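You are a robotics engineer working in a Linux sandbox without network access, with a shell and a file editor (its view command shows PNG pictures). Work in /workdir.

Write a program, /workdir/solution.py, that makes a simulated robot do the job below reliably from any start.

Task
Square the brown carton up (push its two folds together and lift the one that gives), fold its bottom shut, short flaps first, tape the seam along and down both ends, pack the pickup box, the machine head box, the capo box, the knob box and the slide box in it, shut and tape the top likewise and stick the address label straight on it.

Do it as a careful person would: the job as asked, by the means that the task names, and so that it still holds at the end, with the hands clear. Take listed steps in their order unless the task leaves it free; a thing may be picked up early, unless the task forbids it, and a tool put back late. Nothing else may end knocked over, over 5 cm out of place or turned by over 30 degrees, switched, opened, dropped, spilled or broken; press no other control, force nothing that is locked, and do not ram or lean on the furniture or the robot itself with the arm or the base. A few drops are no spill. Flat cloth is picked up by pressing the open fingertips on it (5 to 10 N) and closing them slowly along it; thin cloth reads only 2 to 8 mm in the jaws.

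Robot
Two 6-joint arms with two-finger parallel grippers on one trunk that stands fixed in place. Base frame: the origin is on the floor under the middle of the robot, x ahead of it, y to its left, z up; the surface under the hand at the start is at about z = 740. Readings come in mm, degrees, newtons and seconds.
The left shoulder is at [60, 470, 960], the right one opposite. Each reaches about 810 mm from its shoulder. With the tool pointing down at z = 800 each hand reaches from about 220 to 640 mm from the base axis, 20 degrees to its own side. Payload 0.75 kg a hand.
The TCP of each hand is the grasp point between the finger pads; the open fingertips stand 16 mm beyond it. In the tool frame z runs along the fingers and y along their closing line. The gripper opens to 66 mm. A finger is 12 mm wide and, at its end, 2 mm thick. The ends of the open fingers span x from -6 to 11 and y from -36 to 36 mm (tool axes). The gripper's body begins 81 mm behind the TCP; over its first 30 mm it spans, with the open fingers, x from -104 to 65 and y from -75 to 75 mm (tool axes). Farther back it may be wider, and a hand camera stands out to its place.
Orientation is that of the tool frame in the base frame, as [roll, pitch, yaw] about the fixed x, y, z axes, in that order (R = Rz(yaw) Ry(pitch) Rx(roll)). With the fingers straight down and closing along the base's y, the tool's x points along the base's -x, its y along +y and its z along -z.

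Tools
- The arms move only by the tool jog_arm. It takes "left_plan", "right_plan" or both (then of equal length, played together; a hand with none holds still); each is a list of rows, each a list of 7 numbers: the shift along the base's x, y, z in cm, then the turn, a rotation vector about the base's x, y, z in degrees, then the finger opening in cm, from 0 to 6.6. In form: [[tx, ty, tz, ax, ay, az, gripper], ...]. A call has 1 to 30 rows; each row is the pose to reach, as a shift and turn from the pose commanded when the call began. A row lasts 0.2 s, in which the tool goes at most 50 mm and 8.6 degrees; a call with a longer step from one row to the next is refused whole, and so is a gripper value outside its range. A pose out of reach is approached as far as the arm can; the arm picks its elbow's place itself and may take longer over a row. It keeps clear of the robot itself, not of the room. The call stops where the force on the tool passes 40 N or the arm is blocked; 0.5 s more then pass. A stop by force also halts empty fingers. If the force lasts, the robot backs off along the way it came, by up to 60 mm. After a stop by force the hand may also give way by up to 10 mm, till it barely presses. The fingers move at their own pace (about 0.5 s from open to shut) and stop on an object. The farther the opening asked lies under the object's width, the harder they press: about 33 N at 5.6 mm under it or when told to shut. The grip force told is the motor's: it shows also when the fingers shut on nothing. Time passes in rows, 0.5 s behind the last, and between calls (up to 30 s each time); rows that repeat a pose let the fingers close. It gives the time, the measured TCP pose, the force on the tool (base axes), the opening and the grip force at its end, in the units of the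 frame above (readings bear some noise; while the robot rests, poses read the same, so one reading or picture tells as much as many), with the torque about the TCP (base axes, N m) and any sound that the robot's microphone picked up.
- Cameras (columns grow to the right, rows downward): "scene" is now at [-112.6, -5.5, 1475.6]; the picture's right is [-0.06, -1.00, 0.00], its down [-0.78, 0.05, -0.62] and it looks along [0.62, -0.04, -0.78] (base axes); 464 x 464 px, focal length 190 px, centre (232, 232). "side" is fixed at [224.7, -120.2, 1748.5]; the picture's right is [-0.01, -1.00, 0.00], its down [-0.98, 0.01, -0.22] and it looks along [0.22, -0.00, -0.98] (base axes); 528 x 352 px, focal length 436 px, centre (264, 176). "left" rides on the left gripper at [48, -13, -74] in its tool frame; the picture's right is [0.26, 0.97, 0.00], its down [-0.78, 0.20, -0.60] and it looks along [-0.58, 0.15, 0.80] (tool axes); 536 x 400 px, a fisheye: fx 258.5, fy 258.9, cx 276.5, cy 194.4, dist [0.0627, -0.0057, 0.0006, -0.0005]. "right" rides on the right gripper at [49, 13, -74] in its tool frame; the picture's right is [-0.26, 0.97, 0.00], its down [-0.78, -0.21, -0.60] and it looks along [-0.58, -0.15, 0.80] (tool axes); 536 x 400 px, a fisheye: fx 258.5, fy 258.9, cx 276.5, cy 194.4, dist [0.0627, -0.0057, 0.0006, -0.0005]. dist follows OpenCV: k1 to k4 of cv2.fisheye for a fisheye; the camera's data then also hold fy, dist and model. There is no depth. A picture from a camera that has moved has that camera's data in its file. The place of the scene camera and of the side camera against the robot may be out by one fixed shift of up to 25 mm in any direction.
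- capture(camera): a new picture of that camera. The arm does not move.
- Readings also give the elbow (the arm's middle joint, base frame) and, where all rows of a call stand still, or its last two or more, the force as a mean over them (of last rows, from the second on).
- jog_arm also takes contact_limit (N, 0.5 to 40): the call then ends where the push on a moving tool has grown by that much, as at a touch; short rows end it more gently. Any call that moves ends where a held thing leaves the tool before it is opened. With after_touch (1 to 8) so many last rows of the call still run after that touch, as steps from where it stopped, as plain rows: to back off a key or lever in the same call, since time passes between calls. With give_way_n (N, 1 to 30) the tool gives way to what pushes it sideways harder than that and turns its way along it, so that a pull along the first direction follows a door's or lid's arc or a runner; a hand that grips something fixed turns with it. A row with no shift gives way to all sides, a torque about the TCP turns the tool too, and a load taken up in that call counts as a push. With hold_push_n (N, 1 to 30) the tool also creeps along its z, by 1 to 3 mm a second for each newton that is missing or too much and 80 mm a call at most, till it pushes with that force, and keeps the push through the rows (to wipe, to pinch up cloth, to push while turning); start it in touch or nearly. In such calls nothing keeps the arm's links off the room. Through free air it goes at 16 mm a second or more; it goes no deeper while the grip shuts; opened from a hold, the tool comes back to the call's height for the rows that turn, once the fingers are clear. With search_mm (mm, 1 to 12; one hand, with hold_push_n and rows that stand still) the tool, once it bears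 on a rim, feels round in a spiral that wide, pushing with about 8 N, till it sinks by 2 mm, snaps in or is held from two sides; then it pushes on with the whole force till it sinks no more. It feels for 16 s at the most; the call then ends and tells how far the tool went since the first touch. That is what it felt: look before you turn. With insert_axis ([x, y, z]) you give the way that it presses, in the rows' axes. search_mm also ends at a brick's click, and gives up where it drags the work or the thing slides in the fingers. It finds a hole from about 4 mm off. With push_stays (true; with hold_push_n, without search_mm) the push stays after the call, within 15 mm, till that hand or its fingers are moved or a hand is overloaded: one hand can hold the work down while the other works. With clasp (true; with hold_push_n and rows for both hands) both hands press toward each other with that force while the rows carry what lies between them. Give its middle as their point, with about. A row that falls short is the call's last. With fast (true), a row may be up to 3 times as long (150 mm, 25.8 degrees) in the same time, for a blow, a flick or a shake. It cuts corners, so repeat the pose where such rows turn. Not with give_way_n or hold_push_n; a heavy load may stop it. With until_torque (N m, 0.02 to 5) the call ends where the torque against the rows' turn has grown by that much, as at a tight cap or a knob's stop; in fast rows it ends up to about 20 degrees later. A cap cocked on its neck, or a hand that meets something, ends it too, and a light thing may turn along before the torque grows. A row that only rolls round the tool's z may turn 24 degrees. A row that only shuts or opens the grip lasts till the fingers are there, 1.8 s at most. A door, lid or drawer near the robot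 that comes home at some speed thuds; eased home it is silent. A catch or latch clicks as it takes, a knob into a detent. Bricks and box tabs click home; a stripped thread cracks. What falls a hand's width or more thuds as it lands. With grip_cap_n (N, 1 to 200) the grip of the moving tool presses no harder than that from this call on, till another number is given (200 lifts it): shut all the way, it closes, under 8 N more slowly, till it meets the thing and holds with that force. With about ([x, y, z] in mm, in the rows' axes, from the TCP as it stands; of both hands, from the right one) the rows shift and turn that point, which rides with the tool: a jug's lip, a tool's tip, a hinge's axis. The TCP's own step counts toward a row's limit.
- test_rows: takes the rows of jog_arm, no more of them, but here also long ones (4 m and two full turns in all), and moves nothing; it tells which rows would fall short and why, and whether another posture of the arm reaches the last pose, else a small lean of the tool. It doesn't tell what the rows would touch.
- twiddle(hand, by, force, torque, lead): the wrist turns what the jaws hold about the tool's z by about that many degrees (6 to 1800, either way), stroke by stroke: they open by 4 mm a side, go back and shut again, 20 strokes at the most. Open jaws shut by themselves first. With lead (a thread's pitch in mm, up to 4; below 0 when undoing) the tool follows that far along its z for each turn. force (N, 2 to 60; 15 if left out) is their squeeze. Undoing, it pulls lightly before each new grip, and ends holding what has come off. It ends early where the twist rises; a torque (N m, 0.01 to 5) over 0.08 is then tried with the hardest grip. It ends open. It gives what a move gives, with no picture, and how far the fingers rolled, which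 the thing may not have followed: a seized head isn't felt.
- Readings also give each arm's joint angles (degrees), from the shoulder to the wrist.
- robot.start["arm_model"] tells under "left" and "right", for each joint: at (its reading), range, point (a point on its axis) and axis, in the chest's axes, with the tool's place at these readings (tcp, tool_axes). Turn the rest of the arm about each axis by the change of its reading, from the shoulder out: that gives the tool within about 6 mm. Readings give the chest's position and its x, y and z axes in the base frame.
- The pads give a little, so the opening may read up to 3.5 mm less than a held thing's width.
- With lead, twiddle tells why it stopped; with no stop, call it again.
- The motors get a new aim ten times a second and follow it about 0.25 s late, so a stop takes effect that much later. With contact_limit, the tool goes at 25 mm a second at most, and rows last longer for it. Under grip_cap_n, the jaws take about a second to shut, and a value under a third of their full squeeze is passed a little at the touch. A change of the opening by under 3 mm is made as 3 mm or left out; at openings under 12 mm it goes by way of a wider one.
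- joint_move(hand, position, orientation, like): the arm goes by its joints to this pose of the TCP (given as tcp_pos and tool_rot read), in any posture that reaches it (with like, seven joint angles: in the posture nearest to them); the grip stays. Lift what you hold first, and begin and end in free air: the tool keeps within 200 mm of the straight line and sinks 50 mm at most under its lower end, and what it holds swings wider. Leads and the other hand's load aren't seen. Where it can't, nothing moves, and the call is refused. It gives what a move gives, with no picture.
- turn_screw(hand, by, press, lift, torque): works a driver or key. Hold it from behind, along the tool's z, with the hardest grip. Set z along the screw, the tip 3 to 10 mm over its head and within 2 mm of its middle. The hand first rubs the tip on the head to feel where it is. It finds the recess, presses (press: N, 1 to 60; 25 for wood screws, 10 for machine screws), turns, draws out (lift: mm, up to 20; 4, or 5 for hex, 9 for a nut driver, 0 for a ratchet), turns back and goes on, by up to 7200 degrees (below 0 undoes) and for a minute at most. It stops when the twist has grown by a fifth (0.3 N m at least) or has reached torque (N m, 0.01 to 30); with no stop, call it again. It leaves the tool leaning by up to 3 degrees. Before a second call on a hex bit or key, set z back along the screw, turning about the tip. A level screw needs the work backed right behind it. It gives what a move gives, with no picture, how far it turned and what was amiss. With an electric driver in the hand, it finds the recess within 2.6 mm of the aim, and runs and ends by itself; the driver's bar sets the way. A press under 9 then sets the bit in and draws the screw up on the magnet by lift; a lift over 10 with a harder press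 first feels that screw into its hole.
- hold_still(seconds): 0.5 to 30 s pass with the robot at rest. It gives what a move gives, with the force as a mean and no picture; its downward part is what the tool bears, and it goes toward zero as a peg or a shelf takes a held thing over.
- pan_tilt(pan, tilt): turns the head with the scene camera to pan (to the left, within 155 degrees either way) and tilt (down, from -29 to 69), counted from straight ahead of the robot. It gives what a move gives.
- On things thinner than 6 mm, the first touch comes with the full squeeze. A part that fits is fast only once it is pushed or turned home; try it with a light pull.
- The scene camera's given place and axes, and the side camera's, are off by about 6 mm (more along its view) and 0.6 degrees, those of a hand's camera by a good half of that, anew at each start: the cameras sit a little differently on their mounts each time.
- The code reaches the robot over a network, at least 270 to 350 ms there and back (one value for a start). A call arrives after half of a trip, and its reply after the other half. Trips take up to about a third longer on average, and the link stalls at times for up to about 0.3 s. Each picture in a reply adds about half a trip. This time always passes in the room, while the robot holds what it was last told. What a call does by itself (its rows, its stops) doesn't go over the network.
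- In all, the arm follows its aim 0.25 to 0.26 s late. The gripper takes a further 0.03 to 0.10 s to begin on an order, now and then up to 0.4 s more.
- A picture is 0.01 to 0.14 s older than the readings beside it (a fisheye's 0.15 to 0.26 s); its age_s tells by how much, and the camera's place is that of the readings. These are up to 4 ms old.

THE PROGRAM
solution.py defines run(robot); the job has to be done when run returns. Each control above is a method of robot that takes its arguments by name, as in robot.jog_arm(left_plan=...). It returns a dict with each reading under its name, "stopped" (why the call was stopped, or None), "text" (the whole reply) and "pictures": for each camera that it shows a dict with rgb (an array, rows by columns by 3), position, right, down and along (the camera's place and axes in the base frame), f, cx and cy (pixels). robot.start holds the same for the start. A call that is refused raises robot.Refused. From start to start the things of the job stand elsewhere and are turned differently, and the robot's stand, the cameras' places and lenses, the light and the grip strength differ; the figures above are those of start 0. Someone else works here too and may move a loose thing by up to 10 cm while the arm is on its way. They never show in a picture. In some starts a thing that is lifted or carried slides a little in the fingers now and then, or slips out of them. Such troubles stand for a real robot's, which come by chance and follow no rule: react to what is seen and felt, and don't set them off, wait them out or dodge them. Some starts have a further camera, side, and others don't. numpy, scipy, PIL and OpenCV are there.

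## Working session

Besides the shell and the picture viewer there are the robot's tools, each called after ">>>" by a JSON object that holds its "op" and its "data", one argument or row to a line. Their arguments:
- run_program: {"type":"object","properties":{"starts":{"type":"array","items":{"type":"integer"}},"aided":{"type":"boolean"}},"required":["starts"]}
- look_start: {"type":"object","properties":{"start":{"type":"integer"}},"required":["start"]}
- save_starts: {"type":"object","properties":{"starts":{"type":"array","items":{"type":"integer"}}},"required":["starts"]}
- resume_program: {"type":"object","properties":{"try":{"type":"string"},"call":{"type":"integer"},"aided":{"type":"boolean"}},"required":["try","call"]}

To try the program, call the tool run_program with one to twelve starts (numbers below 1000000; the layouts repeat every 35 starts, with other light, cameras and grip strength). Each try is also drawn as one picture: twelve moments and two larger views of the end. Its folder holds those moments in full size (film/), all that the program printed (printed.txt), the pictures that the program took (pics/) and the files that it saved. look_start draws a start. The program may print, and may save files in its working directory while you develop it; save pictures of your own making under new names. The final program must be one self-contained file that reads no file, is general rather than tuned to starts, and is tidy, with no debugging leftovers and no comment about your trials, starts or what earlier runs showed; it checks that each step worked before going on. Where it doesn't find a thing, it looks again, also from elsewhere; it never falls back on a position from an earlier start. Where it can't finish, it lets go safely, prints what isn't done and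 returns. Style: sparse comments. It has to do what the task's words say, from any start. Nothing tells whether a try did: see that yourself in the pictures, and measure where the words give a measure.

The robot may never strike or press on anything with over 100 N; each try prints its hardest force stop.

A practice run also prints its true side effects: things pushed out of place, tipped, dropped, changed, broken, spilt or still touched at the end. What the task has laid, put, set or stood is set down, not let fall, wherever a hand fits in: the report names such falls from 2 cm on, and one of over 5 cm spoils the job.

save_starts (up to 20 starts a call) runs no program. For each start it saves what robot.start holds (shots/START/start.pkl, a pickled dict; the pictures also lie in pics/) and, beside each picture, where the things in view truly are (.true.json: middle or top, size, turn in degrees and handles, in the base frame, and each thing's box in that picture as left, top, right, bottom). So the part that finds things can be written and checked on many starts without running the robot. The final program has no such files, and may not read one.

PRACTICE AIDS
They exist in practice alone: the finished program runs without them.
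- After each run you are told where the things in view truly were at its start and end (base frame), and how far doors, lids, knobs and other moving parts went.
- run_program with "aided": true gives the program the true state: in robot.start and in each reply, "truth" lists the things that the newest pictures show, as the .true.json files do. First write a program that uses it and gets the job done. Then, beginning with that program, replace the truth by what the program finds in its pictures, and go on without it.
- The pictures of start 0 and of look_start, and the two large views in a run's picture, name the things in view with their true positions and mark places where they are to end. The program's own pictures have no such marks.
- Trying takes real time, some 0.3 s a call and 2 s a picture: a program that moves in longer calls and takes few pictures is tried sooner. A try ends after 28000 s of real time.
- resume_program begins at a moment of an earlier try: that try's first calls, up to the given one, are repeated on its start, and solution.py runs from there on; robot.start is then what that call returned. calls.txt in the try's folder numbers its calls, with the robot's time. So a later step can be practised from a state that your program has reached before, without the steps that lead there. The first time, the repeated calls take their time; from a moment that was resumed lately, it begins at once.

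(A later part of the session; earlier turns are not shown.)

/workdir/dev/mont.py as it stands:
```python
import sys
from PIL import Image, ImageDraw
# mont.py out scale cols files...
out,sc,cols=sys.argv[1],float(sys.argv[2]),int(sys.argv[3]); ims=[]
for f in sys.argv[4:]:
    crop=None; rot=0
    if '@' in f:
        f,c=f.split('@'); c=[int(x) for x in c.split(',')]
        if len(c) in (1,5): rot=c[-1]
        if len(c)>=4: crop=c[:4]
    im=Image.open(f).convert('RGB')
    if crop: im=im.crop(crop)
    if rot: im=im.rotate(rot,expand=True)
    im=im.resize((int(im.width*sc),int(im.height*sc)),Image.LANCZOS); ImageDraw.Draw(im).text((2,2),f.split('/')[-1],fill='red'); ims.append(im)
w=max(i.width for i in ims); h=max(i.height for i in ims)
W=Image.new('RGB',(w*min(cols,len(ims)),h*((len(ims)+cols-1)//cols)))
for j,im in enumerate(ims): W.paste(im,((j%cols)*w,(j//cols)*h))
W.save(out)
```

```bash
cd /workdir; cat dev/core.py
```

```text
import re
import time

import cv2
import numpy as np
from scipy import ndimage
from scipy.optimize import least_squares, minimize
from scipy.spatial.transform import Rotation


class Trouble(Exception):
    """A step failed in a way that the program can't mend."""


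# ---------------------------------------------------------------- geometry

def V(*a):
    return np.array(a, float)


EX, EY, EZ = np.eye(3)
TABLE = 740.0


def unit(v):
    v = np.asarray(v, float)
    return v / np.linalg.norm(v)


def sind(a):
    return np.sin(np.radians(a))


def cosd(a):
    return np.cos(np.radians(a))


def wrap(a, period=360.0):
    return (a + period / 2) % period - period / 2


def heading(v):
    return np.degrees(np.arctan2(v[1], v[0]))


def Rx(a):
    c, s = cosd(a), sind(a)
    return np.array([[1, 0, 0], [0, c, -s], [0, s, c]])


def Ry(a):
    c, s = cosd(a), sind(a)
    return np.array([[c, 0, s], [0, 1, 0], [-s, 0, c]])


def Rz(a):
    c, s = cosd(a), sind(a)
    return np.array([[c, -s, 0], [s, c, 0], [0, 0, 1]])


def turn(v):
    return cv2.Rodrigues(np.radians(np.asarray(v, float)))[0]


def turn_of(R):
    return Rotation.from_matrix(R).as_rotvec(degrees=True)


def axes(z, x=None, y=None):
    z = unit(z)
    x = unit(np.cross(y, z)) if x is None else unit(x - z * np.dot(x, z))
    return np.stack([x, np.cross(z, x), z], 1)


class Pose:
    def __init__(self, p=(0, 0, 0), R=np.eye(3)):
        self.p, self.R = np.array(p, float), np.array(R, float)

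    def __matmul__(self, other):
        if isinstance(other, Pose):
            return Pose(self.p + self.R @ other.p, self.R @ other.R)
        return np.asarray(other, float) @ self.R.T + self.p

    def __add__(self, shift):
        return Pose(self.p + shift, self.R)

    def inv(self):
        return Pose(-self.R.T @ self.p, self.R.T)

    def toward(self, other, t):
        return Pose(self.p + (other.p - self.p) * t, turn(turn_of(other.R @ self.R.T) * t) @ self.R)

    def gap(self, other):
        return np.linalg.norm(other.p - self.p), np.linalg.norm(turn_of(other.R @ self.R.T))

    def turned(self, by, about):
        R = turn(by)
        return Pose(about + R @ (self.p - about), R @ self.R)


def pointing(head, lean, roll=0.0):
    """Tool axes: fingers leaning from straight down toward a heading, rolled about themselves."""
    return Rz(head) @ Ry(180 - lean) @ Rz(roll)


# ---------------------------------------------------------------- arms

UPPER, FORE, HAND, CRANK = 305.85, 300.0, 199.8, 11.23
Q_LOW, Q_HIGH = V(-173, -102, 26, -172, -102, -171), V(173, 68, 175, 172, 123, 171)
SAG = V(0, 0.567, 0.245, 2.19, 1.02, 3.0)
STICTION = V(0.19, 0.45, 0.32, 0.15, 0.26, 0.3)
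HAND_BALLS = np.array([[0, 0, -160, 42], [0, 0, -120, 42], [0, 50, -96, 34], [0, -50, -96, 34], [-83, 0, -125, 34],
                       [-45, 0, -110, 26], [52, 0, -76, 22], [0, 0, -55, 34], [0, 0, -22, 18], [2, 0, 6, 10]], float)


def clearance(a, b):
    return (np.linalg.norm(a[:, None, :3] - b[None, :, :3], axis=2) - a[:, None, 3] - b[None, :, 3]).min()


def dense(poses, step=25.0, swing=6.0):
    out = poses[:1]
    for a, b in zip(poses, poses[1:]):
        count = max(1, int(np.ceil(max(np.divide(a.gap(b), (step, swing))))))
        out += [a.toward(b, (i + 1) / count) for i in range(count)]
    return out


class Room:
    """What the arms must keep off, as named blocks."""

    def __init__(self):
        self.blocks = {}
        self.put("table", Pose((500, 0, TABLE - 100)), (1400, 3000, 200))
        self.put("stand", Pose((-130, 0, 730)), (600, 1400, 200))
        self.put("mast", Pose((-130, 0, 1200)), (120, 120, 800))

    def put(self, name, pose, size):
        self.blocks[name] = (pose, np.array(size, float) / 2)

    def drop(self, name):
        self.blocks.pop(name, None)

    def gauge(self, ignore=()):
        kept = [block for name, block in self.blocks.items() if name not in ignore]
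        p, R, half = (np.array(a) for a in zip(*((pose.p, pose.R, half) for pose, half in kept)))

        def gap(balls):
            d = np.abs((balls[None, :, :3] - p[:, None]) @ R) - half[:, None]
            return (np.linalg.norm(np.maximum(d, 0), axis=2) + np.minimum(d.max(2), 0) - balls[:, 3]).min()
        return gap


class Arm:
    def __init__(self, name, start):
        self.name = name
        self.side = 1.0 if name == "left" else -1.0
        self.shoulder = V(60, 470 * self.side, 960)
        self.offset, self.shift = np.zeros(6), np.zeros(3)
        self.way, self.trim = np.zeros(6), np.zeros(6)
        self.load, self.cargo = 0.0, np.zeros((0, 4))
        self.read(start)
        self.grip = 0.0 if start[name + '_grip_force'] > 5 else min(self.width, 66.0)
        self.q = self.q_now
        self.sent = self.fk(self.q + self.lead(self.q, self.way))

    def read(self, reply):
        self.q_now = np.array(reply[self.name + "_joint angles"], float)[[0, 1, 3, 4, 5, 6]]
        self.raw = Pose(reply[self.name + "_tcp_pos"],
                        Rotation.from_euler("xyz", reply[self.name + "_tool_rot"], degrees=True).as_matrix())
        self.force = np.array(reply[self.name + "_contact_force"], float)
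        self.moment = np.array(reply[self.name + "_moment"], float)
        self.width = reply[self.name + "_gripper_width"]

    @property
    def now(self):
        return self.true(self.q_now) @ self.fk(self.q_now).inv() @ self.raw

    @property
    def aim(self):
        return self.true(self.q)

    def true(self, q):
        return self.fk(q + self.offset) + self.shift

    def chain(self, q):
        s = -self.side
        A = Rz(s * q[0])
        elbow = self.shoulder + A @ Ry(q[1] + CRANK) @ EZ * UPPER
        B = A @ Ry(q[1] + q[2] - 90)
        wrist = elbow + B[:, 0] * FORE
        C = B @ Rx(s * q[3])
        D = C @ Ry(q[4]) @ Rx(s * q[5])
        spin = np.array([s * EZ, A[:, 1], A[:, 1], s * B[:, 0], C[:, 1], s * D[:, 0]])
        return Pose(wrist + D[:, 0] * HAND, D @ Ry(90)), elbow, wrist, spin

    def fk(self, q):
        return self.chain(q)[0]

    def balls(self, q):
        """The arm as balls: rows of x, y, z, radius."""
        tool, elbow, wrist, _ = self.chain(q + self.offset)
        t, hand = np.arange(1, 7)[:, None] / 6, np.vstack([HAND_BALLS, self.cargo])
        points = np.vstack([self.shoulder + (elbow - self.shoulder) * t, elbow + (wrist - elbow) * t,
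                            tool @ hand[:, :3]])
        return np.column_stack([points + self.shift, np.r_[[48] * 6, [40] * 6, hand[:, 3]]])

    def postures(self, pose):
        raw = pose + -self.shift
        s = -self.side
        d = raw.p - raw.R[:, 2] * HAND - self.shoulder
        r, D = np.hypot(d[0], d[1]), np.linalg.norm(d)
        if D > UPPER + FORE - 1 or r < 60:
            return []
        a = np.degrees(np.arctan2(r, d[2]) - np.arccos((UPPER ** 2 + D * D - FORE ** 2) / (2 * UPPER * D)))
        f = np.degrees(np.arctan2(UPPER * cosd(a) - d[2], r - UPPER * sind(a)))
        M = (Rz(heading(d)) @ Ry(f)).T @ raw.R @ Ry(-90)
        found = []
        for k in (1, -1):
            q = V(s * heading(d), a - CRANK, f + 90 - a + CRANK,
                  s * np.degrees(np.arctan2(k * M[1, 0], -k * M[2, 0])),
                  k * np.degrees(np.arccos(np.clip(M[0, 0], -1, 1))),
                  s * np.degrees(np.arctan2(k * M[0, 1], k * M[0, 2]))) - self.offset
            if np.all(q >= Q_LOW) and np.all(q <= Q_HIGH):
                found.append(q)
        return found

    def ik(self, pose, near):
        return min(self.postures(pose), key=lambda q: np.abs(q - near).max(), default=None)

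    def lead(self, q, way):
        """What to add to the joint angles so that the soft, sticky joints come to rest at q."""
        tool, elbow, wrist, spin = self.chain(q)
        pivots = np.array([self.shoulder, self.shoulder, elbow, wrist, wrist, wrist])
        lever = lambda p: np.cross(spin, p - pivots)[:, 2] / 1000
        moment = (1 + self.load) * lever(tool.p) + 3.65 * lever(wrist) - 0.038 * np.cross(spin, tool.R[:, 0])[:, 2]
        moment[1] += 1.56 * lever(elbow)[1]
        sag = -moment * SAG
        return self.trim - sag + way * (STICTION + 0.56 * np.abs(sag))

    def follow(self, poses, start=None):
        """Joint angles along poses, or None where the arm can't follow them in one posture."""
        q, path = self.q if start is None else start, []
        for pose in poses:
            nxt = self.ik(pose, q)
            if nxt is None or np.abs(nxt - q).max() > 45:
                return None
            path.append(nxt)
            q = nxt
        return path


class Rig:
    def __init__(self, robot):
        self.robot = robot
        self.left, self.right = Arm("left", robot.start), Arm("right", robot.start)
        self.arms = (self.left, self.right)
        self.reply = robot.start
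        self.room = Room()
        self.dice = np.random.default_rng(0)

    def other(self, arm):
        return self.right if arm is self.left else self.left

    def take(self, reply):
        self.reply = reply
        for arm in self.arms:
            arm.read(reply)
        return reply

    def resync(self, arm):
        arm.q = arm.q_now
        arm.sent = arm.fk(arm.q + arm.lead(arm.q, arm.way))

    def play(self, tracks, carrying=False, **options):
        """Run joint tracks {arm: [(q, grip)]} of one length. Tells why they stopped, if they did."""
        last, steps = {arm: (arm.q, arm.way, arm.sent, arm.grip) for arm in tracks}, []
        for goals in zip(*tracks.values()):
            step = {}
            for arm, (q, grip) in zip(tracks, goals):
                way = np.clip(last[arm][1] + (q - last[arm][0]) / 0.15, -1, 1)
                step[arm] = (q, way, arm.fk(q + arm.lead(q, way)), grip)
            parts = int(max(max(np.divide(last[arm][2].gap(step[arm][2]), (48, 8.3))) for arm in tracks)) + 1
            steps += [{arm: (q, way, last[arm][2].toward(pose, (i + 1) / parts), grip)
                       for arm, (q, way, pose, grip) in step.items()} for i in range(parts)]
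            last = step
        for first in range(0, len(steps), 30):
            batch = steps[first:first + 30]
            plans = {arm.name + "_plan": [[*((pose.p - arm.sent.p) / 10).tolist(),
                                           *turn_of(pose.R @ arm.sent.R.T).tolist(), float(grip) / 10]
                                          for _, _, pose, grip in (step[arm] for step in batch)] for arm in tracks}
            reply = self.take(self.robot.jog_arm(**plans, **options))
            stop = reply["stopped"]
            for arm in tracks:
                arm.q, arm.way, arm.sent, arm.grip = batch[-1][arm]
                if arm.name + " hand out of reach" in reply["text"]:
                    stop = stop or "out of reach"
            if stop:
                for arm in self.arms if "measured one" in stop and "force" in stop else tracks:
                    self.resync(arm)
                log('STOP', stop, [l for l in reply['text'].split('\n') if 'reach' in l])
                row = re.search(r"row (\d+).*left the tool", stop)
                if row and not carrying:
                    rest = steps[first + int(row.group(1)):] or steps[-1:]
                    return self.play({arm: [(step[arm][0], step[arm][3]) for step in rest] for arm in tracks}, **options)
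                return stop
        return None

    def move(self, ways, step=25.0, swing=6.0, **options):
        """Straight moves through way points: {arm: [pose or (pose, grip)]}, the lists of one length."""
        ways = {arm: way if isinstance(way, list) else [way] for arm, way in ways.items()}
        at = {arm: (arm.aim, arm.grip) for arm in ways}
        poses, grips = {arm: [] for arm in ways}, {arm: [] for arm in ways}
        for k in range(len(next(iter(ways.values())))):
            goal = {arm: way[k] if isinstance(way[k], tuple) else (way[k], at[arm][1]) for arm, way in ways.items()}
            count = max(1, *(int(np.ceil(max(np.divide(at[arm][0].gap(goal[arm][0]), (step, swing))) - 1e-6))
                             for arm in ways))
            for arm in ways:
                poses[arm] += [at[arm][0].toward(goal[arm][0], (i + 1) / count) for i in range(count)]
                grips[arm] += [goal[arm][1]] * count
            at = goal
        tracks = {}
        for arm in ways:
            path = arm.follow(poses[arm])
            if path is None:
                raise Trouble(f"the {arm.name} arm can't reach {np.round(poses[arm][-1].p)}")
            tracks[arm] = list(zip(path, grips[arm]))
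        return self.play(tracks, **options)

    def rate(self, arm, poses, ignore=(), beside=None):
        """The best way for an arm along poses: (cost, joint path). The cost is infinite where there is none."""
        poses, gap, best = dense(poses), self.room.gauge(ignore), (np.inf, None)
        for first in arm.postures(poses[0]):
            path = arm.follow(poses, first)
            if path is None:
                continue
            Q = np.array(path)
            balls = [arm.balls(q) for q in path[::2] + path[-1:]]
            free = min(gap(b) if beside is None else min(gap(b), clearance(b, beside) + 10) for b in balls)
            slack = min((Q - Q_LOW).min(), (Q_HIGH - Q).min())
            jerk = np.abs(np.diff(Q, axis=0)).max(initial=0)
            if free > -4 and slack > 4 and jerk < 25:
                cost = (max(0, 20 - free) + max(0, 15 - slack) + max(0, jerk - 10) + max(0, 20 - np.abs(Q[:, 4]).min()) / 2
                        + np.abs(first - arm.q).max() / 60)
                best = min(best, (cost, path), key=lambda b: b[0])
        return best

    def route(self, arm, goal, ignore=()):
        """Joint way points to a posture, clear of the room and the other arm."""
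        gap, beside = self.room.gauge(ignore), self.other(arm).balls(self.other(arm).q)

        def free(q):
            balls = arm.balls(q)
            return min(gap(balls), clearance(balls, beside), clearance(balls[12:], balls[:4]) + 20,
                       np.linalg.norm(balls[9:, :2] - arm.shoulder[:2], axis=1).min() - 100)

        def legs(a, b):
            # The rolls can't be steered while the wrist is nearly straight.
            if abs(a[3] - b[3]) < 6 or (a[4] * b[4] > 0 and min(abs(a[4]), abs(b[4])) > 18):
                return [[b]]
            bends = [np.copysign(max(abs(q[4]), 25), q[4]) for q in (a, b)] + [np.copysign(25, q[4]) for q in (a, b)]
            return [[np.r_[a[:4], bend, a[5]], np.r_[b[:4], bend, b[5]], b] for bend in bends]

        ends = [(q, free(q)) for q in (arm.q, goal)]

        def passable(a, b):
            for t in np.linspace(0, 1, int(np.abs((b - a) * V(1, 1, 1, 0.5, 0.5, 0.3)).max() / 2.5) + 2)[1:]:
                q = a + (b - a) * t
                need = min(20, *(room - 3 + np.abs(q - end).max() / 2 for end, room in ends))
                if np.any(q < Q_LOW) or np.any(q > Q_HIGH) or free(q) < need:
                    return False
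            return True

        def through(stops):
            way = [arm.q]
            for stop in stops:
                leg = next((leg for leg in legs(way[-1], stop) if all(map(passable, way[-1:] + leg, leg))), None)
                if leg is None:
                    return None
                way += leg
            return way[1:]

        raised = lambda q, by: q - V(0, by, 0, 0, 0, 0)
        tries = [[goal]] + [[raised(arm.q, a), raised(goal, b), goal]
                            for a, b in ((12, 12), (0, 25), (25, 0), (25, 25), (40, 40))]
        for k in range(300):
            if k >= len(tries):
                jolt = lambda: self.dice.normal(0, 1, 6) * V(20, 15, 20, 25, 30, 30)
                tries.append([raised(arm.q, 25) + jolt(), raised(goal, 25) + jolt(), goal])
            way = through(tries[k])
            if way:
                return way
        raise Trouble(f"the {arm.name} arm finds no free way")

    def travel(self, arm, goal, grip=None, ignore=(), **options):
        for _ in range(3):
            track, at = [], arm.q
            for q in self.route(arm, goal, ignore):
                probe = [arm.fk(at + (q - at) * t) for t in np.linspace(0, 1, 13)]
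                steps = np.array([a.gap(b) for a, b in zip(probe, probe[1:])]).max(0) * 12
                count = int(np.ceil(max(steps[0] / 32, steps[1] / 6.5, np.abs(q - at).max() / 9)))
                track += [(at + (q - at) * (i + 1) / count, arm.grip if grip is None else grip) for i in range(count)]
                at = q
            stop = self.play({arm: track or [(goal, arm.grip if grip is None else grip)]}, **options)
            if np.abs(arm.q_now - goal).max() < 12 and not stop:
                return
            log('TRAVEL MISS', arm.name, stop, arm.q_now, goal)
            arm.q = arm.q_now if np.abs(arm.q_now - arm.q).max() > 12 else arm.q
        raise Trouble(f"the {arm.name} arm doesn't get where it is sent")

    def begin(self, arm, options, grip=None, ignore=()):
        """Choose among lists of poses and go to the first pose of the best. Gives its number."""
        other = self.other(arm)
        rated = [self.rate(arm, poses, ignore, other.balls(other.q)) for poses in options]
        k = int(np.argmin([cost + 0.01 * i for i, (cost, _) in enumerate(rated)]))
        if rated[k][1] is None:
            raise Trouble(f"the {arm.name} arm can't work at {np.round(options[0][-1].p)}")
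        self.travel(arm, rated[k][1][0], grip)
        return k

    def settle(self, *arms, within=1.5, tries=3):
        """Take out what is left between the aim and the reading. For free air only."""
        for _ in range(tries):
            off = [arm for arm in arms if arm.now.gap(arm.aim)[0] > within or arm.now.gap(arm.aim)[1] > 1.0]
            if not off:
                return
            for arm in off:
                miss = arm.q - arm.q_now
                if arm.now.gap(arm.aim)[0] > 9:
                    arm.sent = arm.fk(arm.q_now + arm.lead(arm.q_now, arm.way))
                    continue
                miss[np.abs(miss) < 0.07] = 0
                arm.trim = np.clip(arm.trim + 0.8 * miss, -4, 4)
                arm.way = np.where(miss == 0, arm.way, np.sign(miss))
            self.play({arm: [(arm.q, arm.grip)] for arm in off})

    def fingers(self, arm, grip, **options):
        arm.grip = grip
        self.take(self.robot.jog_arm(**{arm.name + "_plan": [[0, 0, 0, 0, 0, 0, grip / 10]]}, **options))
        return arm.width


# ---------------------------------------------------------------- cameras

class Camera:
    def __init__(self, picture):
        self.rgb = picture.get("rgb")
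        u, _, vt = np.linalg.svd(np.stack([picture["right"], picture["down"], picture["along"]], 1))
        self.pose = Pose(picture["position"], u @ vt)
        self.f, self.c = V(picture["f"], picture.get("fy", picture["f"])), V(picture["cx"], picture["cy"]) - 0.5
        self.k = np.array(picture["dist"], float) if picture.get("model") == "fisheye" else None

    def bulge(self, t):
        t2 = t * t
        return 1 + t2 * (self.k[0] + t2 * (self.k[1] + t2 * (self.k[2] + t2 * self.k[3])))

    def project(self, points):
        X = (np.asarray(points, float) - self.pose.p) @ self.pose.R
        if self.k is None:
            return X[..., :2] / np.maximum(X[..., 2:], 1e-3) * self.f + self.c
        r = np.maximum(np.hypot(X[..., 0], X[..., 1]), 1e-9)
        t = np.arctan2(r, X[..., 2])
        return X[..., :2] * (t * self.bulge(np.minimum(t, 1.6)) / r)[..., None] * self.f + self.c

    def rays(self, pixels):
        m = (np.asarray(pixels, float) - self.c) / self.f
        if self.k is None:
            X = np.concatenate([m, np.ones_like(m[..., :1])], -1)
        else:
            t = d = np.maximum(np.linalg.norm(m, axis=-1), 1e-9)
            for _ in range(8):
                t = d / self.bulge(t)
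            X = np.concatenate([m * (np.sin(t) / d)[..., None], np.cos(t)[..., None]], -1)
        X = X @ self.pose.R.T
        return X / np.linalg.norm(X, axis=-1, keepdims=True)

    def on_level(self, pixels, z):
        d = self.rays(pixels)
        return self.pose.p + d * ((z - self.pose.p[2]) / d[..., 2])[..., None]
```

```bash
cd /workdir; cat dev/aid.py dev/cart.py dev/flap.py dev/gunlib.py; cat dev/mk.sh dev/p.sh dev/q.sh dev/pics.sh
```

```text
import pickle
np.set_printoptions(precision=1,suppress=True,linewidth=200)
def truth(r): return {t['name']:t for t in r.get('truth',[])}
def cstate(r):
    T=truth(r); s=''
    c=T.get('brown carton')
    if c: s+=f"C{[int(x) for x in c['centre']]} yaw{c['yaw']:.0f} tilt{c['tilt']} "
    for n,t in sorted(T.items()):
        if 'now' in t and 'carton' in n: s+=''.join(w[0] for w in n.split()[2:])+f"={t['now']:g} "
    return s
def log(*a):
    with open('log.txt','a') as f: print(*a,file=f)
def show(rig,tag,*arms):
    log(f"{tag} t{rig.reply['clock']:.0f}",*[f"{a.name[0]}{a.now.p} e{a.now.p-a.aim.p} F{a.force} w{a.width}" for a in arms],'|',cstate(rig.reply), *[l for l in rig.reply['text'].split('\n') if 'sound' in l or 'heard' in l])
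def snap(rig,*cams):
    for c in cams: r=rig.robot.capture(camera=c)
    return r
def goto(rig,goals,grip=None):
    for a,p in goals.items():
        q=a.ik(p,a.q)
        if q is None: raise Trouble(f'{a.name} no ik {p.p}')
        rig.travel(a,q,grip)
CAMT={'left':Pose(V(48,-13,-74),axes(V(-0.58,0.15,0.80),x=V(0.26,0.97,0))),'right':Pose(V(49,13,-74),axes(V(-0.58,-0.15,0.80),x=V(-0.26,0.97,0)))}
def look(h,target,along,dist,up):
    return Pose(target-unit(along)*dist,axes(along,y=np.asarray(up,float)))@CAMT[h].inv()
import io, base64
class Counted:
    def __init__(s,robot,n=0): s._r=robot; s.n=n; s.start=robot.start; s.Refused=robot.Refused
    def __getattr__(s,k):
        f=getattr(s._r,k)
        def g(**kw):
            s.n+=1
            return f(**kw)
        return g
def checkpoint(name,obj,robot):
    class P(pickle.Pickler):
        def persistent_id(s,o):
            if o is robot: return 'robot'
            if isinstance(o,type) and globals().get(o.__name__) is o and o.__module__==Pose.__module__: return o.__name__
            if isinstance(o,np.ndarray) and o.dtype==np.uint8 and o.size>50000: return 'none'
    with open(f'ck_{name}.pkl','wb') as f:
        pickle.dump(robot.n,f); P(f).dump(obj)
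    log('CHECKPOINT',name,robot.n)
def restore(robot):
    class U(pickle.Unpickler):
        def persistent_load(s,k): return robot if k=='robot' else None if k=='none' else globals()[k]
    f=io.BytesIO(base64.b64decode(CKPT)); robot.n=pickle.load(f)
    o=U(f).load(); rig=getattr(o,'rig',o)
    if not hasattr(rig,'room'):
        rig.room=Room(); rig.dice=np.random.default_rng(0)
        for a in rig.arms: a.cargo=np.zeros((0,4))
    return o
def sync(rig,*arms):
    for a in arms:
        a.way[:]=0; a.trim[:]=0; q=a.ik(a.now+EZ*25,a.q); s=a.fk(q+a.lead(q,a.way))
        rig.take(rig.robot.joint_move(hand=a.name,position=s.p.tolist(),orientation=Rotation.from_matrix(s.R).as_euler('xyz',degrees=True).tolist(),like=np.insert(q,2,0).tolist())); a.q=q; a.sent=s
def tip(p,Rm): return Pose(p-Rm[:,2]*16,Rm)
def cal20(rig):
    L,R=rig.arms
    L.offset,L.shift=V(0.31,0.33,-0.47,-1.32,-0.31,-1.17),V(-3.56,-1.61,-0.31)
    R.offset,R.shift=V(0.95,-0.05,0.29,-3.31,1.71,2.29),V(6.71,3.86,0.81)
def sounds(rig): return [l for l in rig.reply['text'].split('\n') if not l.startswith(('left_','right_','clock','chest','head','left joints','right joints'))]
def view(arm,target,along,dist,zmin=800,avoid=()):
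    """feasible pose whose camera sits at target-along*dist and looks roughly at target"""
    best=None
    for extra in (0,40,80,120,160,220):
      for roll in range(-180,180,20):
        for ax in (0,15,30,-15):
          for ay in (0,20,-20):
            P=look(arm.name,target,along,dist+extra,EZ if abs(unit(along)[2])<0.95 else EX)
            C=P@CAMT[arm.name]; C=C@Pose((0,0,0),Rz(roll)@Rx(-ax)@Ry(ay)); P=C@CAMT[arm.name].inv()
            pts=P@np.array([[0,36,16],[0,-36,16],[65,0,-62],[-104,0,-100],[-104,0,-150],[0,75,-81],[0,-75,-81],[0,0,-200.]])
            if pts[:,2].min()<zmin: continue
            q=arm.ik(P,arm.q)
            if q is None or np.any(q<Q_LOW+5) or np.any(q>Q_HIGH-5): continue
            if any(clearance(arm.balls(q),b)<10 for b in avoid): continue
            cost=extra*0.5+abs(roll)*0.2+abs(ax)+abs(ay)+np.abs(q-arm.q).max()*0.1
            if best is None or cost<best[0]: best=(cost,P)
      if best: return best[1]
    raise Trouble('no view')
def start_for(arm,poses):
    ok=[q for q in arm.postures(poses[0]) if arm.follow(dense(poses),q) is not None]
    return min(ok,key=lambda q:np.abs(q-arm.q).max(),default=None)
def furnish(rig,T):
    for n,t in T.items():
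        if n.endswith(' box'): rig.room.put(n,Pose(t['centre'],Rz(t['yaw'])),t['size'])
        if n=='address label': rig.room.put('feeder',Pose(V(*t['centre'][:2],778),Rz(t['yaw'])),(130,130,78))
        if n=='red tape gun' and t['centre'][2]<780: rig.room.put('gun',Pose(t['centre'],Rz(t['yaw'])),(306,124,58))
DRY=False
def wall(rig):
    T=truth(rig.reply)
    for n in ('left','right'):
        if f'brown carton {n} wall' in T: return T[f'brown carton {n} wall']['now']
    return 180-T['brown carton back wall']['now']
def geo(rig):
    T=truth(rig.reply); c=T['brown carton']; yaw=c['yaw']; u=Rz(yaw)@EX; c0=V(*c['centre']); c0[2]=TABLE+3.3
    return yaw,u,Rz(yaw)@EY,c0-120*u,c0+120*u,wall(rig)
def shift_box(rig,A,name,to,yaw_to):
    t=truth(snap(rig,'side'))[name]; c=V(*t['centre'])
    head=heading(c-A.shoulder); yaw=head+wrap(t['yaw']-head,180)
    T=Pose(c+EZ*4,pointing(yaw,10))
    goto(rig,{A:T+EZ*120},66); rig.move({A:T+EZ*40}); rig.settle(A); rig.move({A:T},step=10); rig.fingers(A,0)
    U=Pose(V(*to,c[2]+5),pointing(yaw_to,10))
    rig.move({A:[T+EZ*90,U+EZ*90,U+EZ*10]}); rig.move({A:U},step=5); rig.fingers(A,66); rig.move({A:U+EZ*120})
def rim(rig,expect=None):
    """frame at the middle of the upper rim; x along u; y from the front wall to the back wall or opposite"""
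    if DRY and expect: return Pose(V(*expect[:3]),Rz(expect[3]))
    T=truth(rig.reply); c=T['brown carton']; Rm=Rz(c['yaw']); s=1 if c['centre'][2]>840 else -1
    th=wall(rig)
    return Pose(V(*c['centre'][:2],c['centre'][2]+51)+Rm@V(82*cosd(th),82*s*sind(th),0),Rm)
def flap_pt(F,i,a,r=55,off=6,along=0):
    """i: inward direction in F (unit x or y)"""
    i=np.asarray(i,float); h=-i*(122 if abs(i[0])>0.5 else 82)-EZ*(4 if abs(i[0])>0.5 else 0)+np.cross(EZ,i)*along
    return F@(h+r*(EZ*cosd(a)+i*sind(a))+off*(-i*cosd(a)+EZ*sind(a)))
def arc(F,i,a0,a1,Rm,**k): return [tip(flap_pt(F,i,a,**k),Rm) for a in np.linspace(a0,a1,int(abs(a1-a0)/12)+2)]
def put_carton(rig,F,top=84): rig.room.put('carton',F+EZ*((top-(F.p[2]-TABLE))/2),(252,172,top+F.p[2]-TABLE))
def pair(rig,optsL,optsR,ig,grips=(0,0),top=6):
    """choose options for both arms (lists of equal-length pose lists), go there"""
    L,R=rig.arms; rated={}
    for A,opts in ((L,optsL),(R,optsR)):
        r=[(rig.rate(A,p,ig)[0]+0.01*i,i) for i,p in enumerate(opts)]; r=sorted(x for x in r if x[0]<1e9)[:top*3]
        rated[A]=[(c,i,[A.balls(q) for q in A.follow(opts[i],rig.rate(A,opts[i],ig)[1][0]) or rig.rate(A,opts[i],ig)[1]]) for c,i in r]
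    best=None
    for cl,i,bl in rated[L]:
        for cr,j,br in rated[R]:
            n=max(len(bl),len(br)); gap=min(clearance(bl[t*len(bl)//n],br[t*len(br)//n]) for t in range(n))
            c=cl+cr+max(0,25-gap)*2
            if best is None or c<best[0]: best=(c,i,j,gap)
    log('pair',best,len(rated[L]),len(rated[R]))
    _,i,j,_=best
    rig.travel(L,rig.rate(L,optsL[i],ig)[1][0],grips[0]); rig.travel(R,rig.rate(R,optsR[j],ig)[1][0],grips[1])
    return i,j
def oris(heads,leans,rolls=(0,)): return [pointing(h,l,r) for l in leans for h in heads for r in rolls]
def straddle(F,s,sig,a,tau,w,r=50,ln=50,inset=30,down=0):
    """s=+1: hand at the -x end. sig=+1: long flap at -y. a: short flap angle, tau: tilt, w: opening"""
    R0=pointing(0 if s>0 else 180,ln); Rm=Rx(-sig*tau)@R0
    i=EX*s
    p=-i*122-EZ*4+r*(EZ*cosd(a)+i*sind(a))+7*(-i*cosd(a)+EZ*sind(a))+EY*sig*(inset-82)-EZ*down
    inner=Rx(-sig*tau)@EY*sig
    return F@Pose(p-inner*w/2-Rm[:,2]*16,Rm)
def by_outer(F,s,sig,y,z,tau,w,r=50,ln=50):
    """outer fingertip at y from the long flap's hinge and z above it"""
    Rm=Rx(-sig*tau)@pointing(0 if s>0 else 180,ln); inner=Rx(-sig*tau)@EY*sig
    return F@Pose(V(-s*(122-r),sig*(y-82),z)+inner*w/2-Rm[:,2]*16,Rm)
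def thumb(H,hand,which,e1,e2,z,ln,rho,w):
    """H: frame at the corner of the rim: x inward along the length. hand=+1: own long flap at -y."""
    zt=V(sind(ln),0,-cosd(ln)); t=V(cosd(ln),0,sind(ln)); o=-EY*hand*cosd(rho)+t*sind(rho)
    Rm=axes(zt,y=-o*hand)
    p=V(e1-122,hand*(e2-82),z)+o*w/2*(1 if which=='in' else -1)
    return H@Pose(p-zt*16,Rm),w
def closing(H,hand,ln=55,down=20,r=35,v=38):
    arc=[thumb(H,hand,'in',r*sind(a)-7*cosd(a),v,-4+r*cosd(a)+10*sind(a),ln,0,66) for a in (-45,-15,15,45,70,90)]
    hold=[thumb(H,hand,'in',r,v,z-down,ln,rho,w) for rho,w,z in ((0,66,7),(40,66,6),(70,66,3),(90,66,1),(102,55,1),(112,44,2))]
    free=[thumb(H,hand,'out',e1,e2,z,l,rho,w) for e1,e2,z,l,rho,w in ((r+18,53,22,(2*ln+24)/3,104,50),(r+12,53,24,(ln+48)/3,96,58),(42,53,26,24,90,66),(42,58,12,24,90,66),(42,60,-10,24,90,66))]
    pre=(arc[0][0]+(EZ*70-H.R[:,0]*20),66); post=(free[-1][0]+EZ*100,66)
    return [pre]+arc+hold+free+[post]
ROLLER=V(141,-50,0); RR=12.0
def gun_at(P,n,d,phi):
    Rm=np.stack([n,-d,np.cross(d,n)],1)@Rz(-phi)
    return Pose(P-n*RR-Rm@ROLLER,Rm)
def gstate(rig,tag):
    R=rig.right; g=truth(rig.reply).get('red tape gun')
    if g: log(tag,'c',R.now.inv()@V(*g['centre']),'h',R.now.inv()@V(*g['handles'][0]),'tilt',g['tilt'],'F',R.force,'M',np.round(R.moment*100),'w',R.width,'e',R.now.p-R.aim.p,turn_of(R.now.R@R.aim.R.T),*[l for l in rig.reply['text'].split('\n') if 'sound' in l or 'heard' in l])
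    else: log(tag,'no gun','F',R.force,'w',R.width)
def held(rig):
    R=rig.right; g=truth(rig.reply)['red tape gun']; T=R.now.inv(); a,b=T@V(*g['centre']),T@V(*g['handles'][0])
    d=a-b; d[1]=0; x=unit(d); Rm=np.stack([x,np.cross(np.cross(x,EY),x),np.cross(x,EY)],1)
    return Pose(b+x*93.5+EY*18.4,Rm).inv()
#!/bin/bash
# mk.sh [-c ckpt.pkl] files...
cd /workdir/dev; CK=None
if [ "$1" = "-c" ]; then CK="'$(base64 -w0 /workdir/$2)'"; python3 -c "import pickle;print('resume at call',pickle.load(open('/workdir/$2','rb')))"; shift; shift; fi
(cat core.py aid.py; echo "CKPT=$CK"; cat "$@") > ../solution.py; python3 -m py_compile ../solution.py; cat core.py aid.py > base.py
#!/bin/bash
# print the newest run's log.txt
d=$(ls -d /workdir/runs/* | tail -1); echo $d; cut -c1-${2:-230} $d/log.txt | ${1:-cat}
#!/bin/bash
/workdir/dev/p.sh cat 330 | sed -E 's/ [bfrl]tf=[-0-9.]*//g; s/ (bw|rw)=[-0-9.]*//g; s/ [lr]\[[^]]*\]//g; s/ w[0-9.]+//g; s/ tilt90//; s/ +/ /g'
#!/bin/bash
# pics.sh cam scale cols [crop]  -> montage of newest run's pictures
cd /workdir; d=$(ls -d runs/* | tail -1); f=""
for p in $(ls $d/pics/*_$1.png | grep -v /000_); do f="$f $p${4:+@$4}"; done
python3 dev/mont.py v/a.png $2 $3 $f; echo $f | wc -w
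```

>>> {"op": "resume_program", "data": {
  "try": "039_start20",
  "call": 180,
  "aided": true
}}

```text
start 20: the program ran to its end; ended at 407 s after 38 calls; force stops 0; side effects: pc carton back bottom is still touched; pc carton front bottom is still touched; pc gun is still touched; picture: runs/040_start20/film.png
truly, at the start (base frame, mm): brown carton middle [449.0, -114.0, 742.0], turned -72.0 degrees; pickup box middle [465.0, 287.0, 759.0], turned 102.0 degrees; brown carton inside top [407.0, -128.0, 823.0], turned -72.0 degrees; machine head box middle [428.0, 164.0, 756.0], turned 68.0 degrees; capo box middle [327.0, 122.0, 753.0], turned 124.0 degrees; knob box middle [588.0, 58.0, 754.0], turned -26.0 degrees; slide box middle [621.0, -58.0, 756.0], turned -55.0 degrees; address label middle [580.0, 274.0, 815.0], turned -99.0 degrees; brown carton left bottom flap middle [353.0, -104.0, 748.0], turned to 0.0 degrees (shut 90.0, open 0.0); brown carton front bottom flap middle [362.0, -143.0, 742.0], turned to 0.0 degrees (shut 90.0, open 0.0); brown carton left wall middle [436.0, -76.0, 748.0], turned to 2.0 degrees (shut 90.0, open 0.0); brown carton back bottom flap middle [413.0, -295.0, 751.0], turned to 0.0 degrees (shut 90.0, open 0.0); brown carton back wall middle [499.0, -266.0, 751.0], turned to 178.0 degrees (shut 90.0, open 0.0); brown carton left top flap middle [519.0, -49.0, 748.0], turned to 0.0 degrees (shut 90.0, open 0.0); brown carton front top flap middle [536.0, -86.0, 742.0], turned to 0.0 degrees (shut 90.0, open 0.0); brown carton back top flap middle [586.0, -237.0, 751.0], turned to 0.0 degrees (shut 90.0, open 0.0)
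truly, at the end (base frame, mm): brown carton middle [292.0, -209.0, 872.0], turned -61.0 degrees; pickup box middle [465.0, 287.0, 759.0], turned 102.0 degrees; brown carton inside top [364.0, -170.0, 916.0], turned -61.0 degrees; machine head box middle [428.0, 164.0, 756.0], turned 68.0 degrees; capo box middle [327.0, 122.0, 753.0], turned 124.0 degrees; knob box middle [599.0, 59.0, 754.0], turned -21.0 degrees; slide box middle [622.0, -59.0, 756.0], turned -55.0 degrees; address label middle [580.0, 274.0, 815.0], turned -99.0 degrees; brown carton left bottom flap middle [325.0, -102.0, 918.0], turned to 89.7 degrees (shut 90.0, open 0.0); brown carton left wall middle [307.0, -66.0, 871.0], turned to 87.6 degrees (shut 90.0, open 0.0); red tape gun middle [420.0, -274.0, 1071.0], turned 113.0 degrees; brown carton front bottom flap middle [328.0, -189.0, 923.0], turned to 89.5 degrees (shut 90.0, open 0.0); brown carton back bottom flap middle [403.0, -156.0, 922.0], turned to 90.0 degrees (shut 90.0, open 0.0); brown carton back wall middle [439.0, -136.0, 872.0], turned to 92.4 degrees (shut 90.0, open 0.0); brown carton left top flap middle [307.0, -66.0, 784.0], turned to 0.0 degrees (shut 90.0, open 0.0); brown carton front top flap middle [293.0, -209.0, 780.0], turned to 1.2 degrees (shut 90.0, open 0.0)
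truly, parts that move: brown carton left bottom flap turns from 90 (shut) to 0 (open) degrees: 0 at the start, 0 to 92.9 on the way, 89.7 at the end; brown carton front bottom flap turns from 90 (shut) to 0 (open) degrees: 0 at the start, -2.1 to 90.4 on the way, 89.5 at the end; brown carton left wall turns from 90 (shut) to 0 (open) degrees: 2 at the start, 2 to 87.9 on the way, 87.6 at the end; brown carton back bottom flap turns from 90 (shut) to 0 (open) degrees: 0 at the start, -0.9 to 90.3 on the way, 90 at the end; brown carton back wall turns from 90 (shut) to 0 (open) degrees: 178 at the start, 92.1 to 178 on the way, 92.4 at the end; brown carton left top flap turns from 90 (shut) to 0 (open) degrees: 0 at the start, 0 to 0 on the way, 0 at the end; brown carton front top flap turns from 90 (shut) to 0 (open) degrees: 0 at the start, 0 to 7.8 on the way, 1.2 at the end; brown carton back top flap turns from 90 (shut) to 0 (open) degrees: 0 at the start, -0.1 to 3.4 on the way, 1.7 at the end
```

```bash
cd /workdir; dev/p.sh cat 210; ls runs/040_start20/pics | tail -12; dev/pics.sh scene 2 2 150,90,400,300
```

```text
/workdir/runs/040_start20
firm t346 l[322.5 -89.4 943.4] e[ 4.3 -3.  25.1] F[-0.2 -1.3 12.8] w66.0 | C[292, -209, 872] yaw-61 tilt90 bbf=90 bw=92.4 fbf=89.1 lbf=89.7 ltf=0 lw=87.6 rbf=89.7 rw=87.6 
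shut c [-18.3  14.6  58.8] h [ 36.9   2.4 -17.7] tilt 6 F [-12.7   2.1  36.9] M [ -1. 408. -27.] w 22.0 e [13.  -6.2 17.3] [ 0.1 -2.3 -1. ]
lift c [-17.3  15.7  59.2] h [ 37.5   0.1 -16.5] tilt 1 F [ 2.5 -1.8 -8. ] M [-5. 22. -1.] w 21.8 e [ -2.   -2.7 -19.6] [-0.1  2.7 -0.5]
lift2 c [-16.9  16.2  59.9] h [ 37.4   1.5 -16.5] tilt 1 F [-0.4 -0.1 -7.6] M [-13.  31.  -6.] w 21.7 e [  2.4  -0.7 -26.2] [0.7 3.7 0.7]
hold [-58.4 -19.9  20.9] [0.  3.4 0. ]
before c [-16.9  15.7  59.9] h [ 37.9   0.6 -16.2] tilt 91 F [ 0.7 -0.6 -6.1] M [-5.  3. -4.] w 21.7 e [-1.2 -1.4 17.1] [-0.5 -2.3 -0.2]
CHECKPOINT gun 199
x145 c [-16.3  16.3  59.7] h [ 38.4   0.5 -16.4] tilt 92 F [ 5.1 -0.2 -2.2] M [ 6. 20.  4.] w 21.7 e [-1.9 -2.8 17.5] [-0.8 -2.6 -0.3]
x138 c [-17.2  16.4  59.7] h [ 37.8  -0.3 -15.9] tilt 92 F [ 5.6 -1.  -3.2] M [ 0. 20.  3.] w 21.7 e [-1.9 -3.7 18.1] [-0.8 -2.6 -0.2]
x132 c [-17.1  16.5  59.7] h [ 38.1   0.1 -15.9] tilt 92 F [ 5.5 -0.8 -2.1] M [ 0. 22.  7.] w 21.7 e [-1.3 -3.7 18. ] [-0.9 -2.8 -0.3]
x126 c [-16.5  16.   59.5] h [ 38.1  -0.2 -16.6] tilt 92 F [ 5.6 -2.  -2.7] M [-19.  14.   5.] w 21.7 e [-1.9 -6.1 17.3] [-1.2 -3.1 -0.2]
x120 c [-16.6  16.9  59.6] h [ 38.5   0.6 -16. ] tilt 92 F [ 6.1 -3.3 -1.6] M [-33.   9.   1.] w 21.7 e [-1.7 -7.2 17.5] [-1.5 -3.4 -0.4]
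C[288, -206, 873] yaw-61 tilt89 bbf=90 bw=92.4 fbf=88.6 lbf=89.7 ltf=0 lw=87.6 rbf=89.7 
x120 z-35 c [-16.8  16.7  59.3] h [ 38.2  -0.6 -16.3] tilt 92 F [ 0.3 -1.3 -6.2] M [-23.  -6.  -9.] w 21.7 e [-1.9 -6.3 20.4] [-1.6 -3.1  0.1]
    C[287, -206, 873] yaw-61 tilt89 bbf=90 bw=92.4 fbf=88.5 lbf=89.7 ltf=0 lw=87.6 rbf=89.7  ['stops so far: 1, the hardest at 40 N']
x120 z-20 c [-16.6  16.6  59.8] h [ 38.2  -0.  -16.1] tilt 92 F [-0.4 -0.6 -6.7] M [-15.  -2.  -8.] w 21.7 e [-1.3 -5.6 21.7] [-1.4 -3.1 -0.3]
    C[287, -206, 873] yaw-61 tilt89 bbf=90 bw=92.4 fbf=88.5 lbf=89.7 ltf=0 lw=87.6 rbf=89.7  ['stops so far: 1, the hardest at 40 N']
x120 z-8 c [-17.1  16.7  59.8] h [ 37.7  -0.7 -15.8] tilt 92 F [-0.1 -0.6 -7.2] M [ 0.  0. -6.] w 21.7 e [-1.9 -4.8 22.1] [-1.  -3.  -0.5]
    C[287, -206, 873] yaw-61 tilt89 bbf=90 bw=92.4 fbf=88.5 lbf=89.7 ltf=0 lw=87.6 rbf=89.7  ['stops so far: 1, the hardest at 40 N']
x119 z2 c [-16.3  16.5  59.2] h [ 38.6   0.  -16.6] tilt 92 F [-1.5  0.1 -7.2] M [ 0.  1. -3.] w 21.7 e [-1.9 -3.9 23. ] [-0.9 -3.2 -0.6]
    C[287, -206, 873] yaw-61 tilt89 bbf=90 bw=92.4 fbf=88.5 lbf=89.7 ltf=0 lw=87.6 rbf=89.7  ['stops so far: 1, the hardest at 40 N']
x112 z5 c [-16.8  16.5  59.8] h [ 38.   -0.9 -16. ] tilt 92 F [ 1.1 -0.2 -6.2] M [ 1.  5. -3.] w 21.7 e [-0.  -5.  20.8] [-1.  -2.9 -0.6]
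    C[287, -206, 873] yaw-61 tilt89 bbf=90 bw=92.4 fbf=88.5 lbf=89.7 ltf=0 lw=87.6 rbf=89.7  ['stops so far: 1, the hardest at 40 N']
x100 z4 c [-16.6  16.2  59.5] h [ 38.5  -0.4 -16.1] tilt 91 F [ 5.5  0.7 -2.1] M [-3. 23.  7.] w 21.7 e [ 0.2 -5.4 16.5] [-1.4 -2.7 -0.4] heard: rip
    C[292, -209, 872] yaw-61 tilt90 bbf=90 bw=92.4 fbf=89.5 lbf=89.7 ltf=0 lw=87.6 rbf=89.7  ['heard: rip', 'stops so far: 1, the hardest at 40 N']
x80 z4 c [-16.9  16.9  59.1] h [ 38.1  -0.6 -16.4] tilt 91 F [ 3.8  1.  -2.8] M [ 1. 20.  5.] w 21.7 e [ 0.1 -5.8 15.6] [-1.5 -2.5 -0.7]
    C[292, -209, 872] yaw-61 tilt90 bbf=90 bw=92.4 fbf=89.5 lbf=89.7 ltf=0 lw=87.6 rbf=89.7  ['stops so far: 1, the hardest at 40 N']
x60 z4 c [-16.7  16.8  59.7] h [ 38.1   0.3 -16.2] tilt 91 F [ 4.5  1.9 -1.7] M [-3. 21. 10.] w 21.7 e [ 0.4 -6.6 15.9] [-1.5 -2.5 -0.6]
    C[292, -209, 872] yaw-61 tilt90 bbf=90 bw=92.4 fbf=89.5 lbf=89.7 ltf=0 lw=87.6 rbf=89.7  ['stops so far: 1, the hardest at 40 N']
x30 z4 c [-16.6  17.2  59.5] h [ 37.9  -0.3 -16.4] tilt 91 F [ 3.9  1.7 -1.8] M [-2. 25.  0.] w 21.7 e [ 1.6 -7.8 15.8] [-2.2 -2.7 -0.5]
    C[292, -209, 872] yaw-61 tilt90 bbf=90 bw=92.4 fbf=89.5 lbf=89.7 ltf=0 lw=87.6 rbf=89.7  ['stops so far: 1, the hardest at 40 N']
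CHECKPOINT laid 218
246_right.json
246_right.png
252_scene.json
252_scene.png
262_scene.json
262_scene.png
263_side.json
263_side.png
264_right.json
264_right.png
265_left.json
265_left.png
3
```

View /workdir/v/a.png

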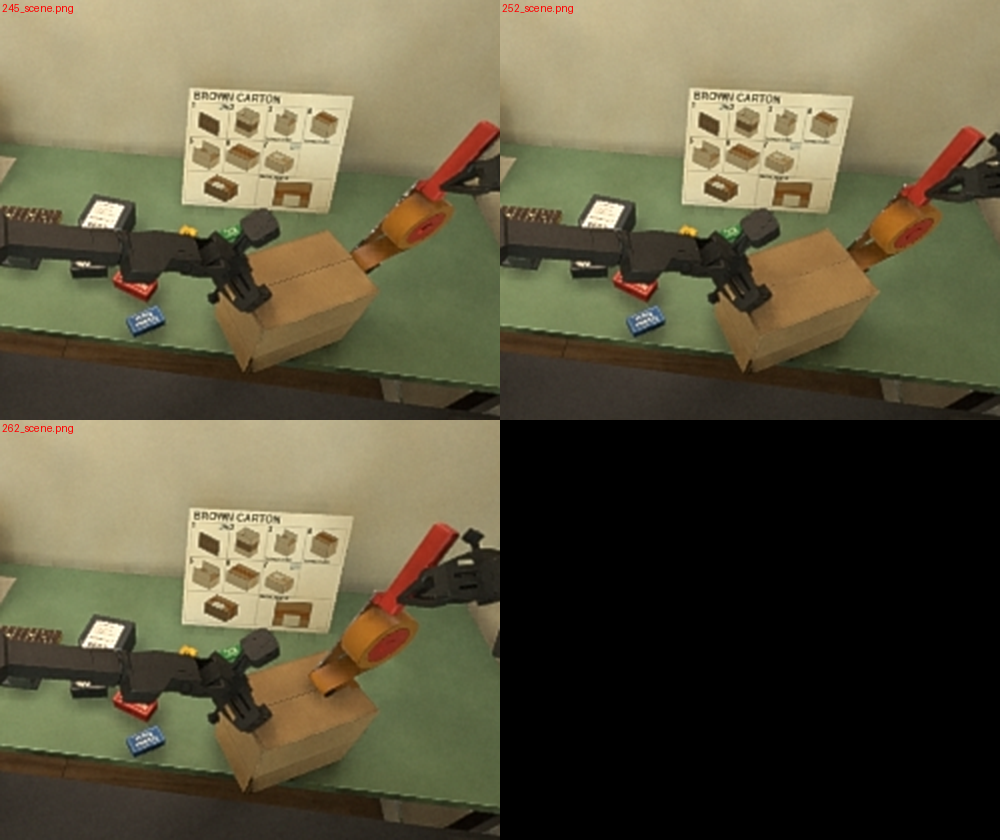

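```bash
cd /workdir; d=runs/040_start20/pics; python3 dev/mont.py v/a.png 1 2 $d/246_right.png $d/264_right.png $d/265_left.png $d/263_side.png
```

```text
(no output)
```

View /workdir/v/a.png

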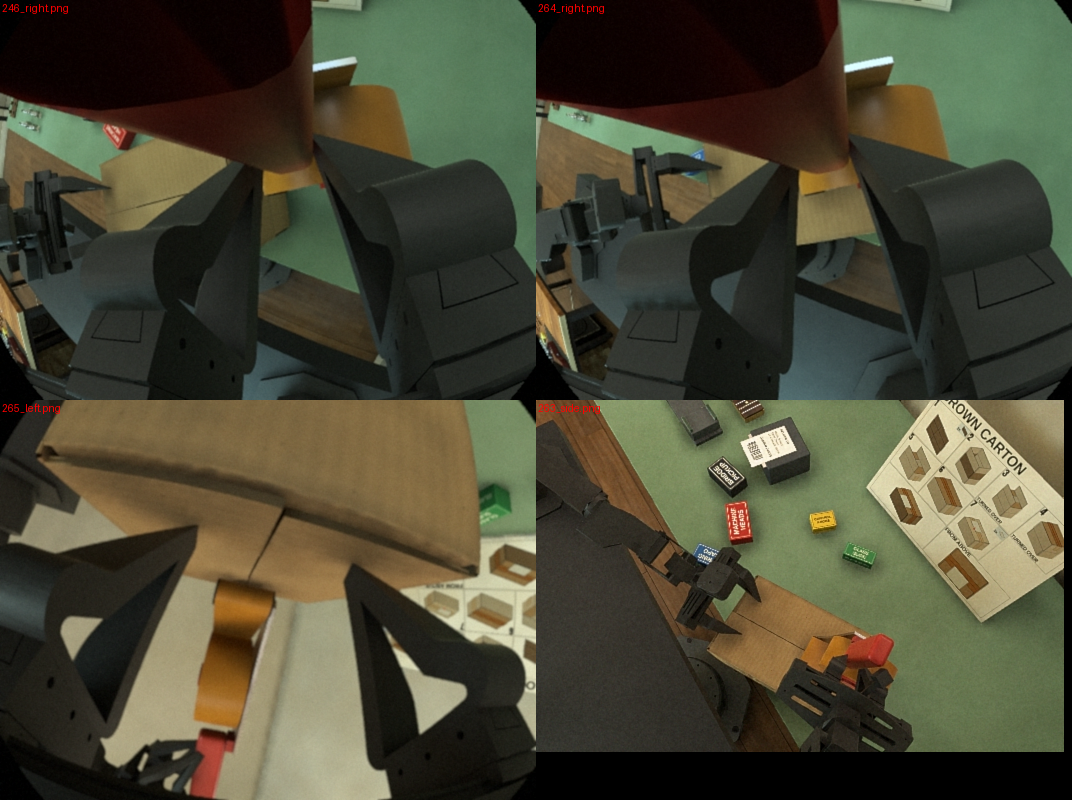

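```bash
cd /workdir; ls runs/040_start20; sed -n '178,202p' runs/040_start20/calls.txt | cut -c1-260; d=runs/040_start20/pics; python3 dev/mont.py v/a.png 5 2 $d/262_scene.png@280,190,370,280 $d/263_side.png@230,210,340,300
```

```text
calls.txt
ck_gun.pkl
ck_laid.pkl
film
film.png
log.txt
pics
printed.txt
solution.py
178 343.8 s capture
179 344.2 s capture
180 344.6 s capture
181 346.0 s jog_arm
182 352.8 s jog_arm
183 357.0 s jog_arm
184 358.2 s jog_arm
185 359.2 s jog_arm
186 361.4 s jog_arm
187 361.7 s capture
188 363.5 s jog_arm
189 366.3 s jog_arm
190 368.6 s jog_arm
191 368.8 s capture
192 375.8 s jog_arm
193 378.0 s jog_arm
194 379.6 s jog_arm
195 380.6 s jog_arm
196 381.6 s jog_arm
197 382.6 s jog_arm
198 382.9 s capture
199 383.3 s capture
200 385.1 s jog_arm
201 386.3 s jog_arm
202 387.5 s jog_arm
```

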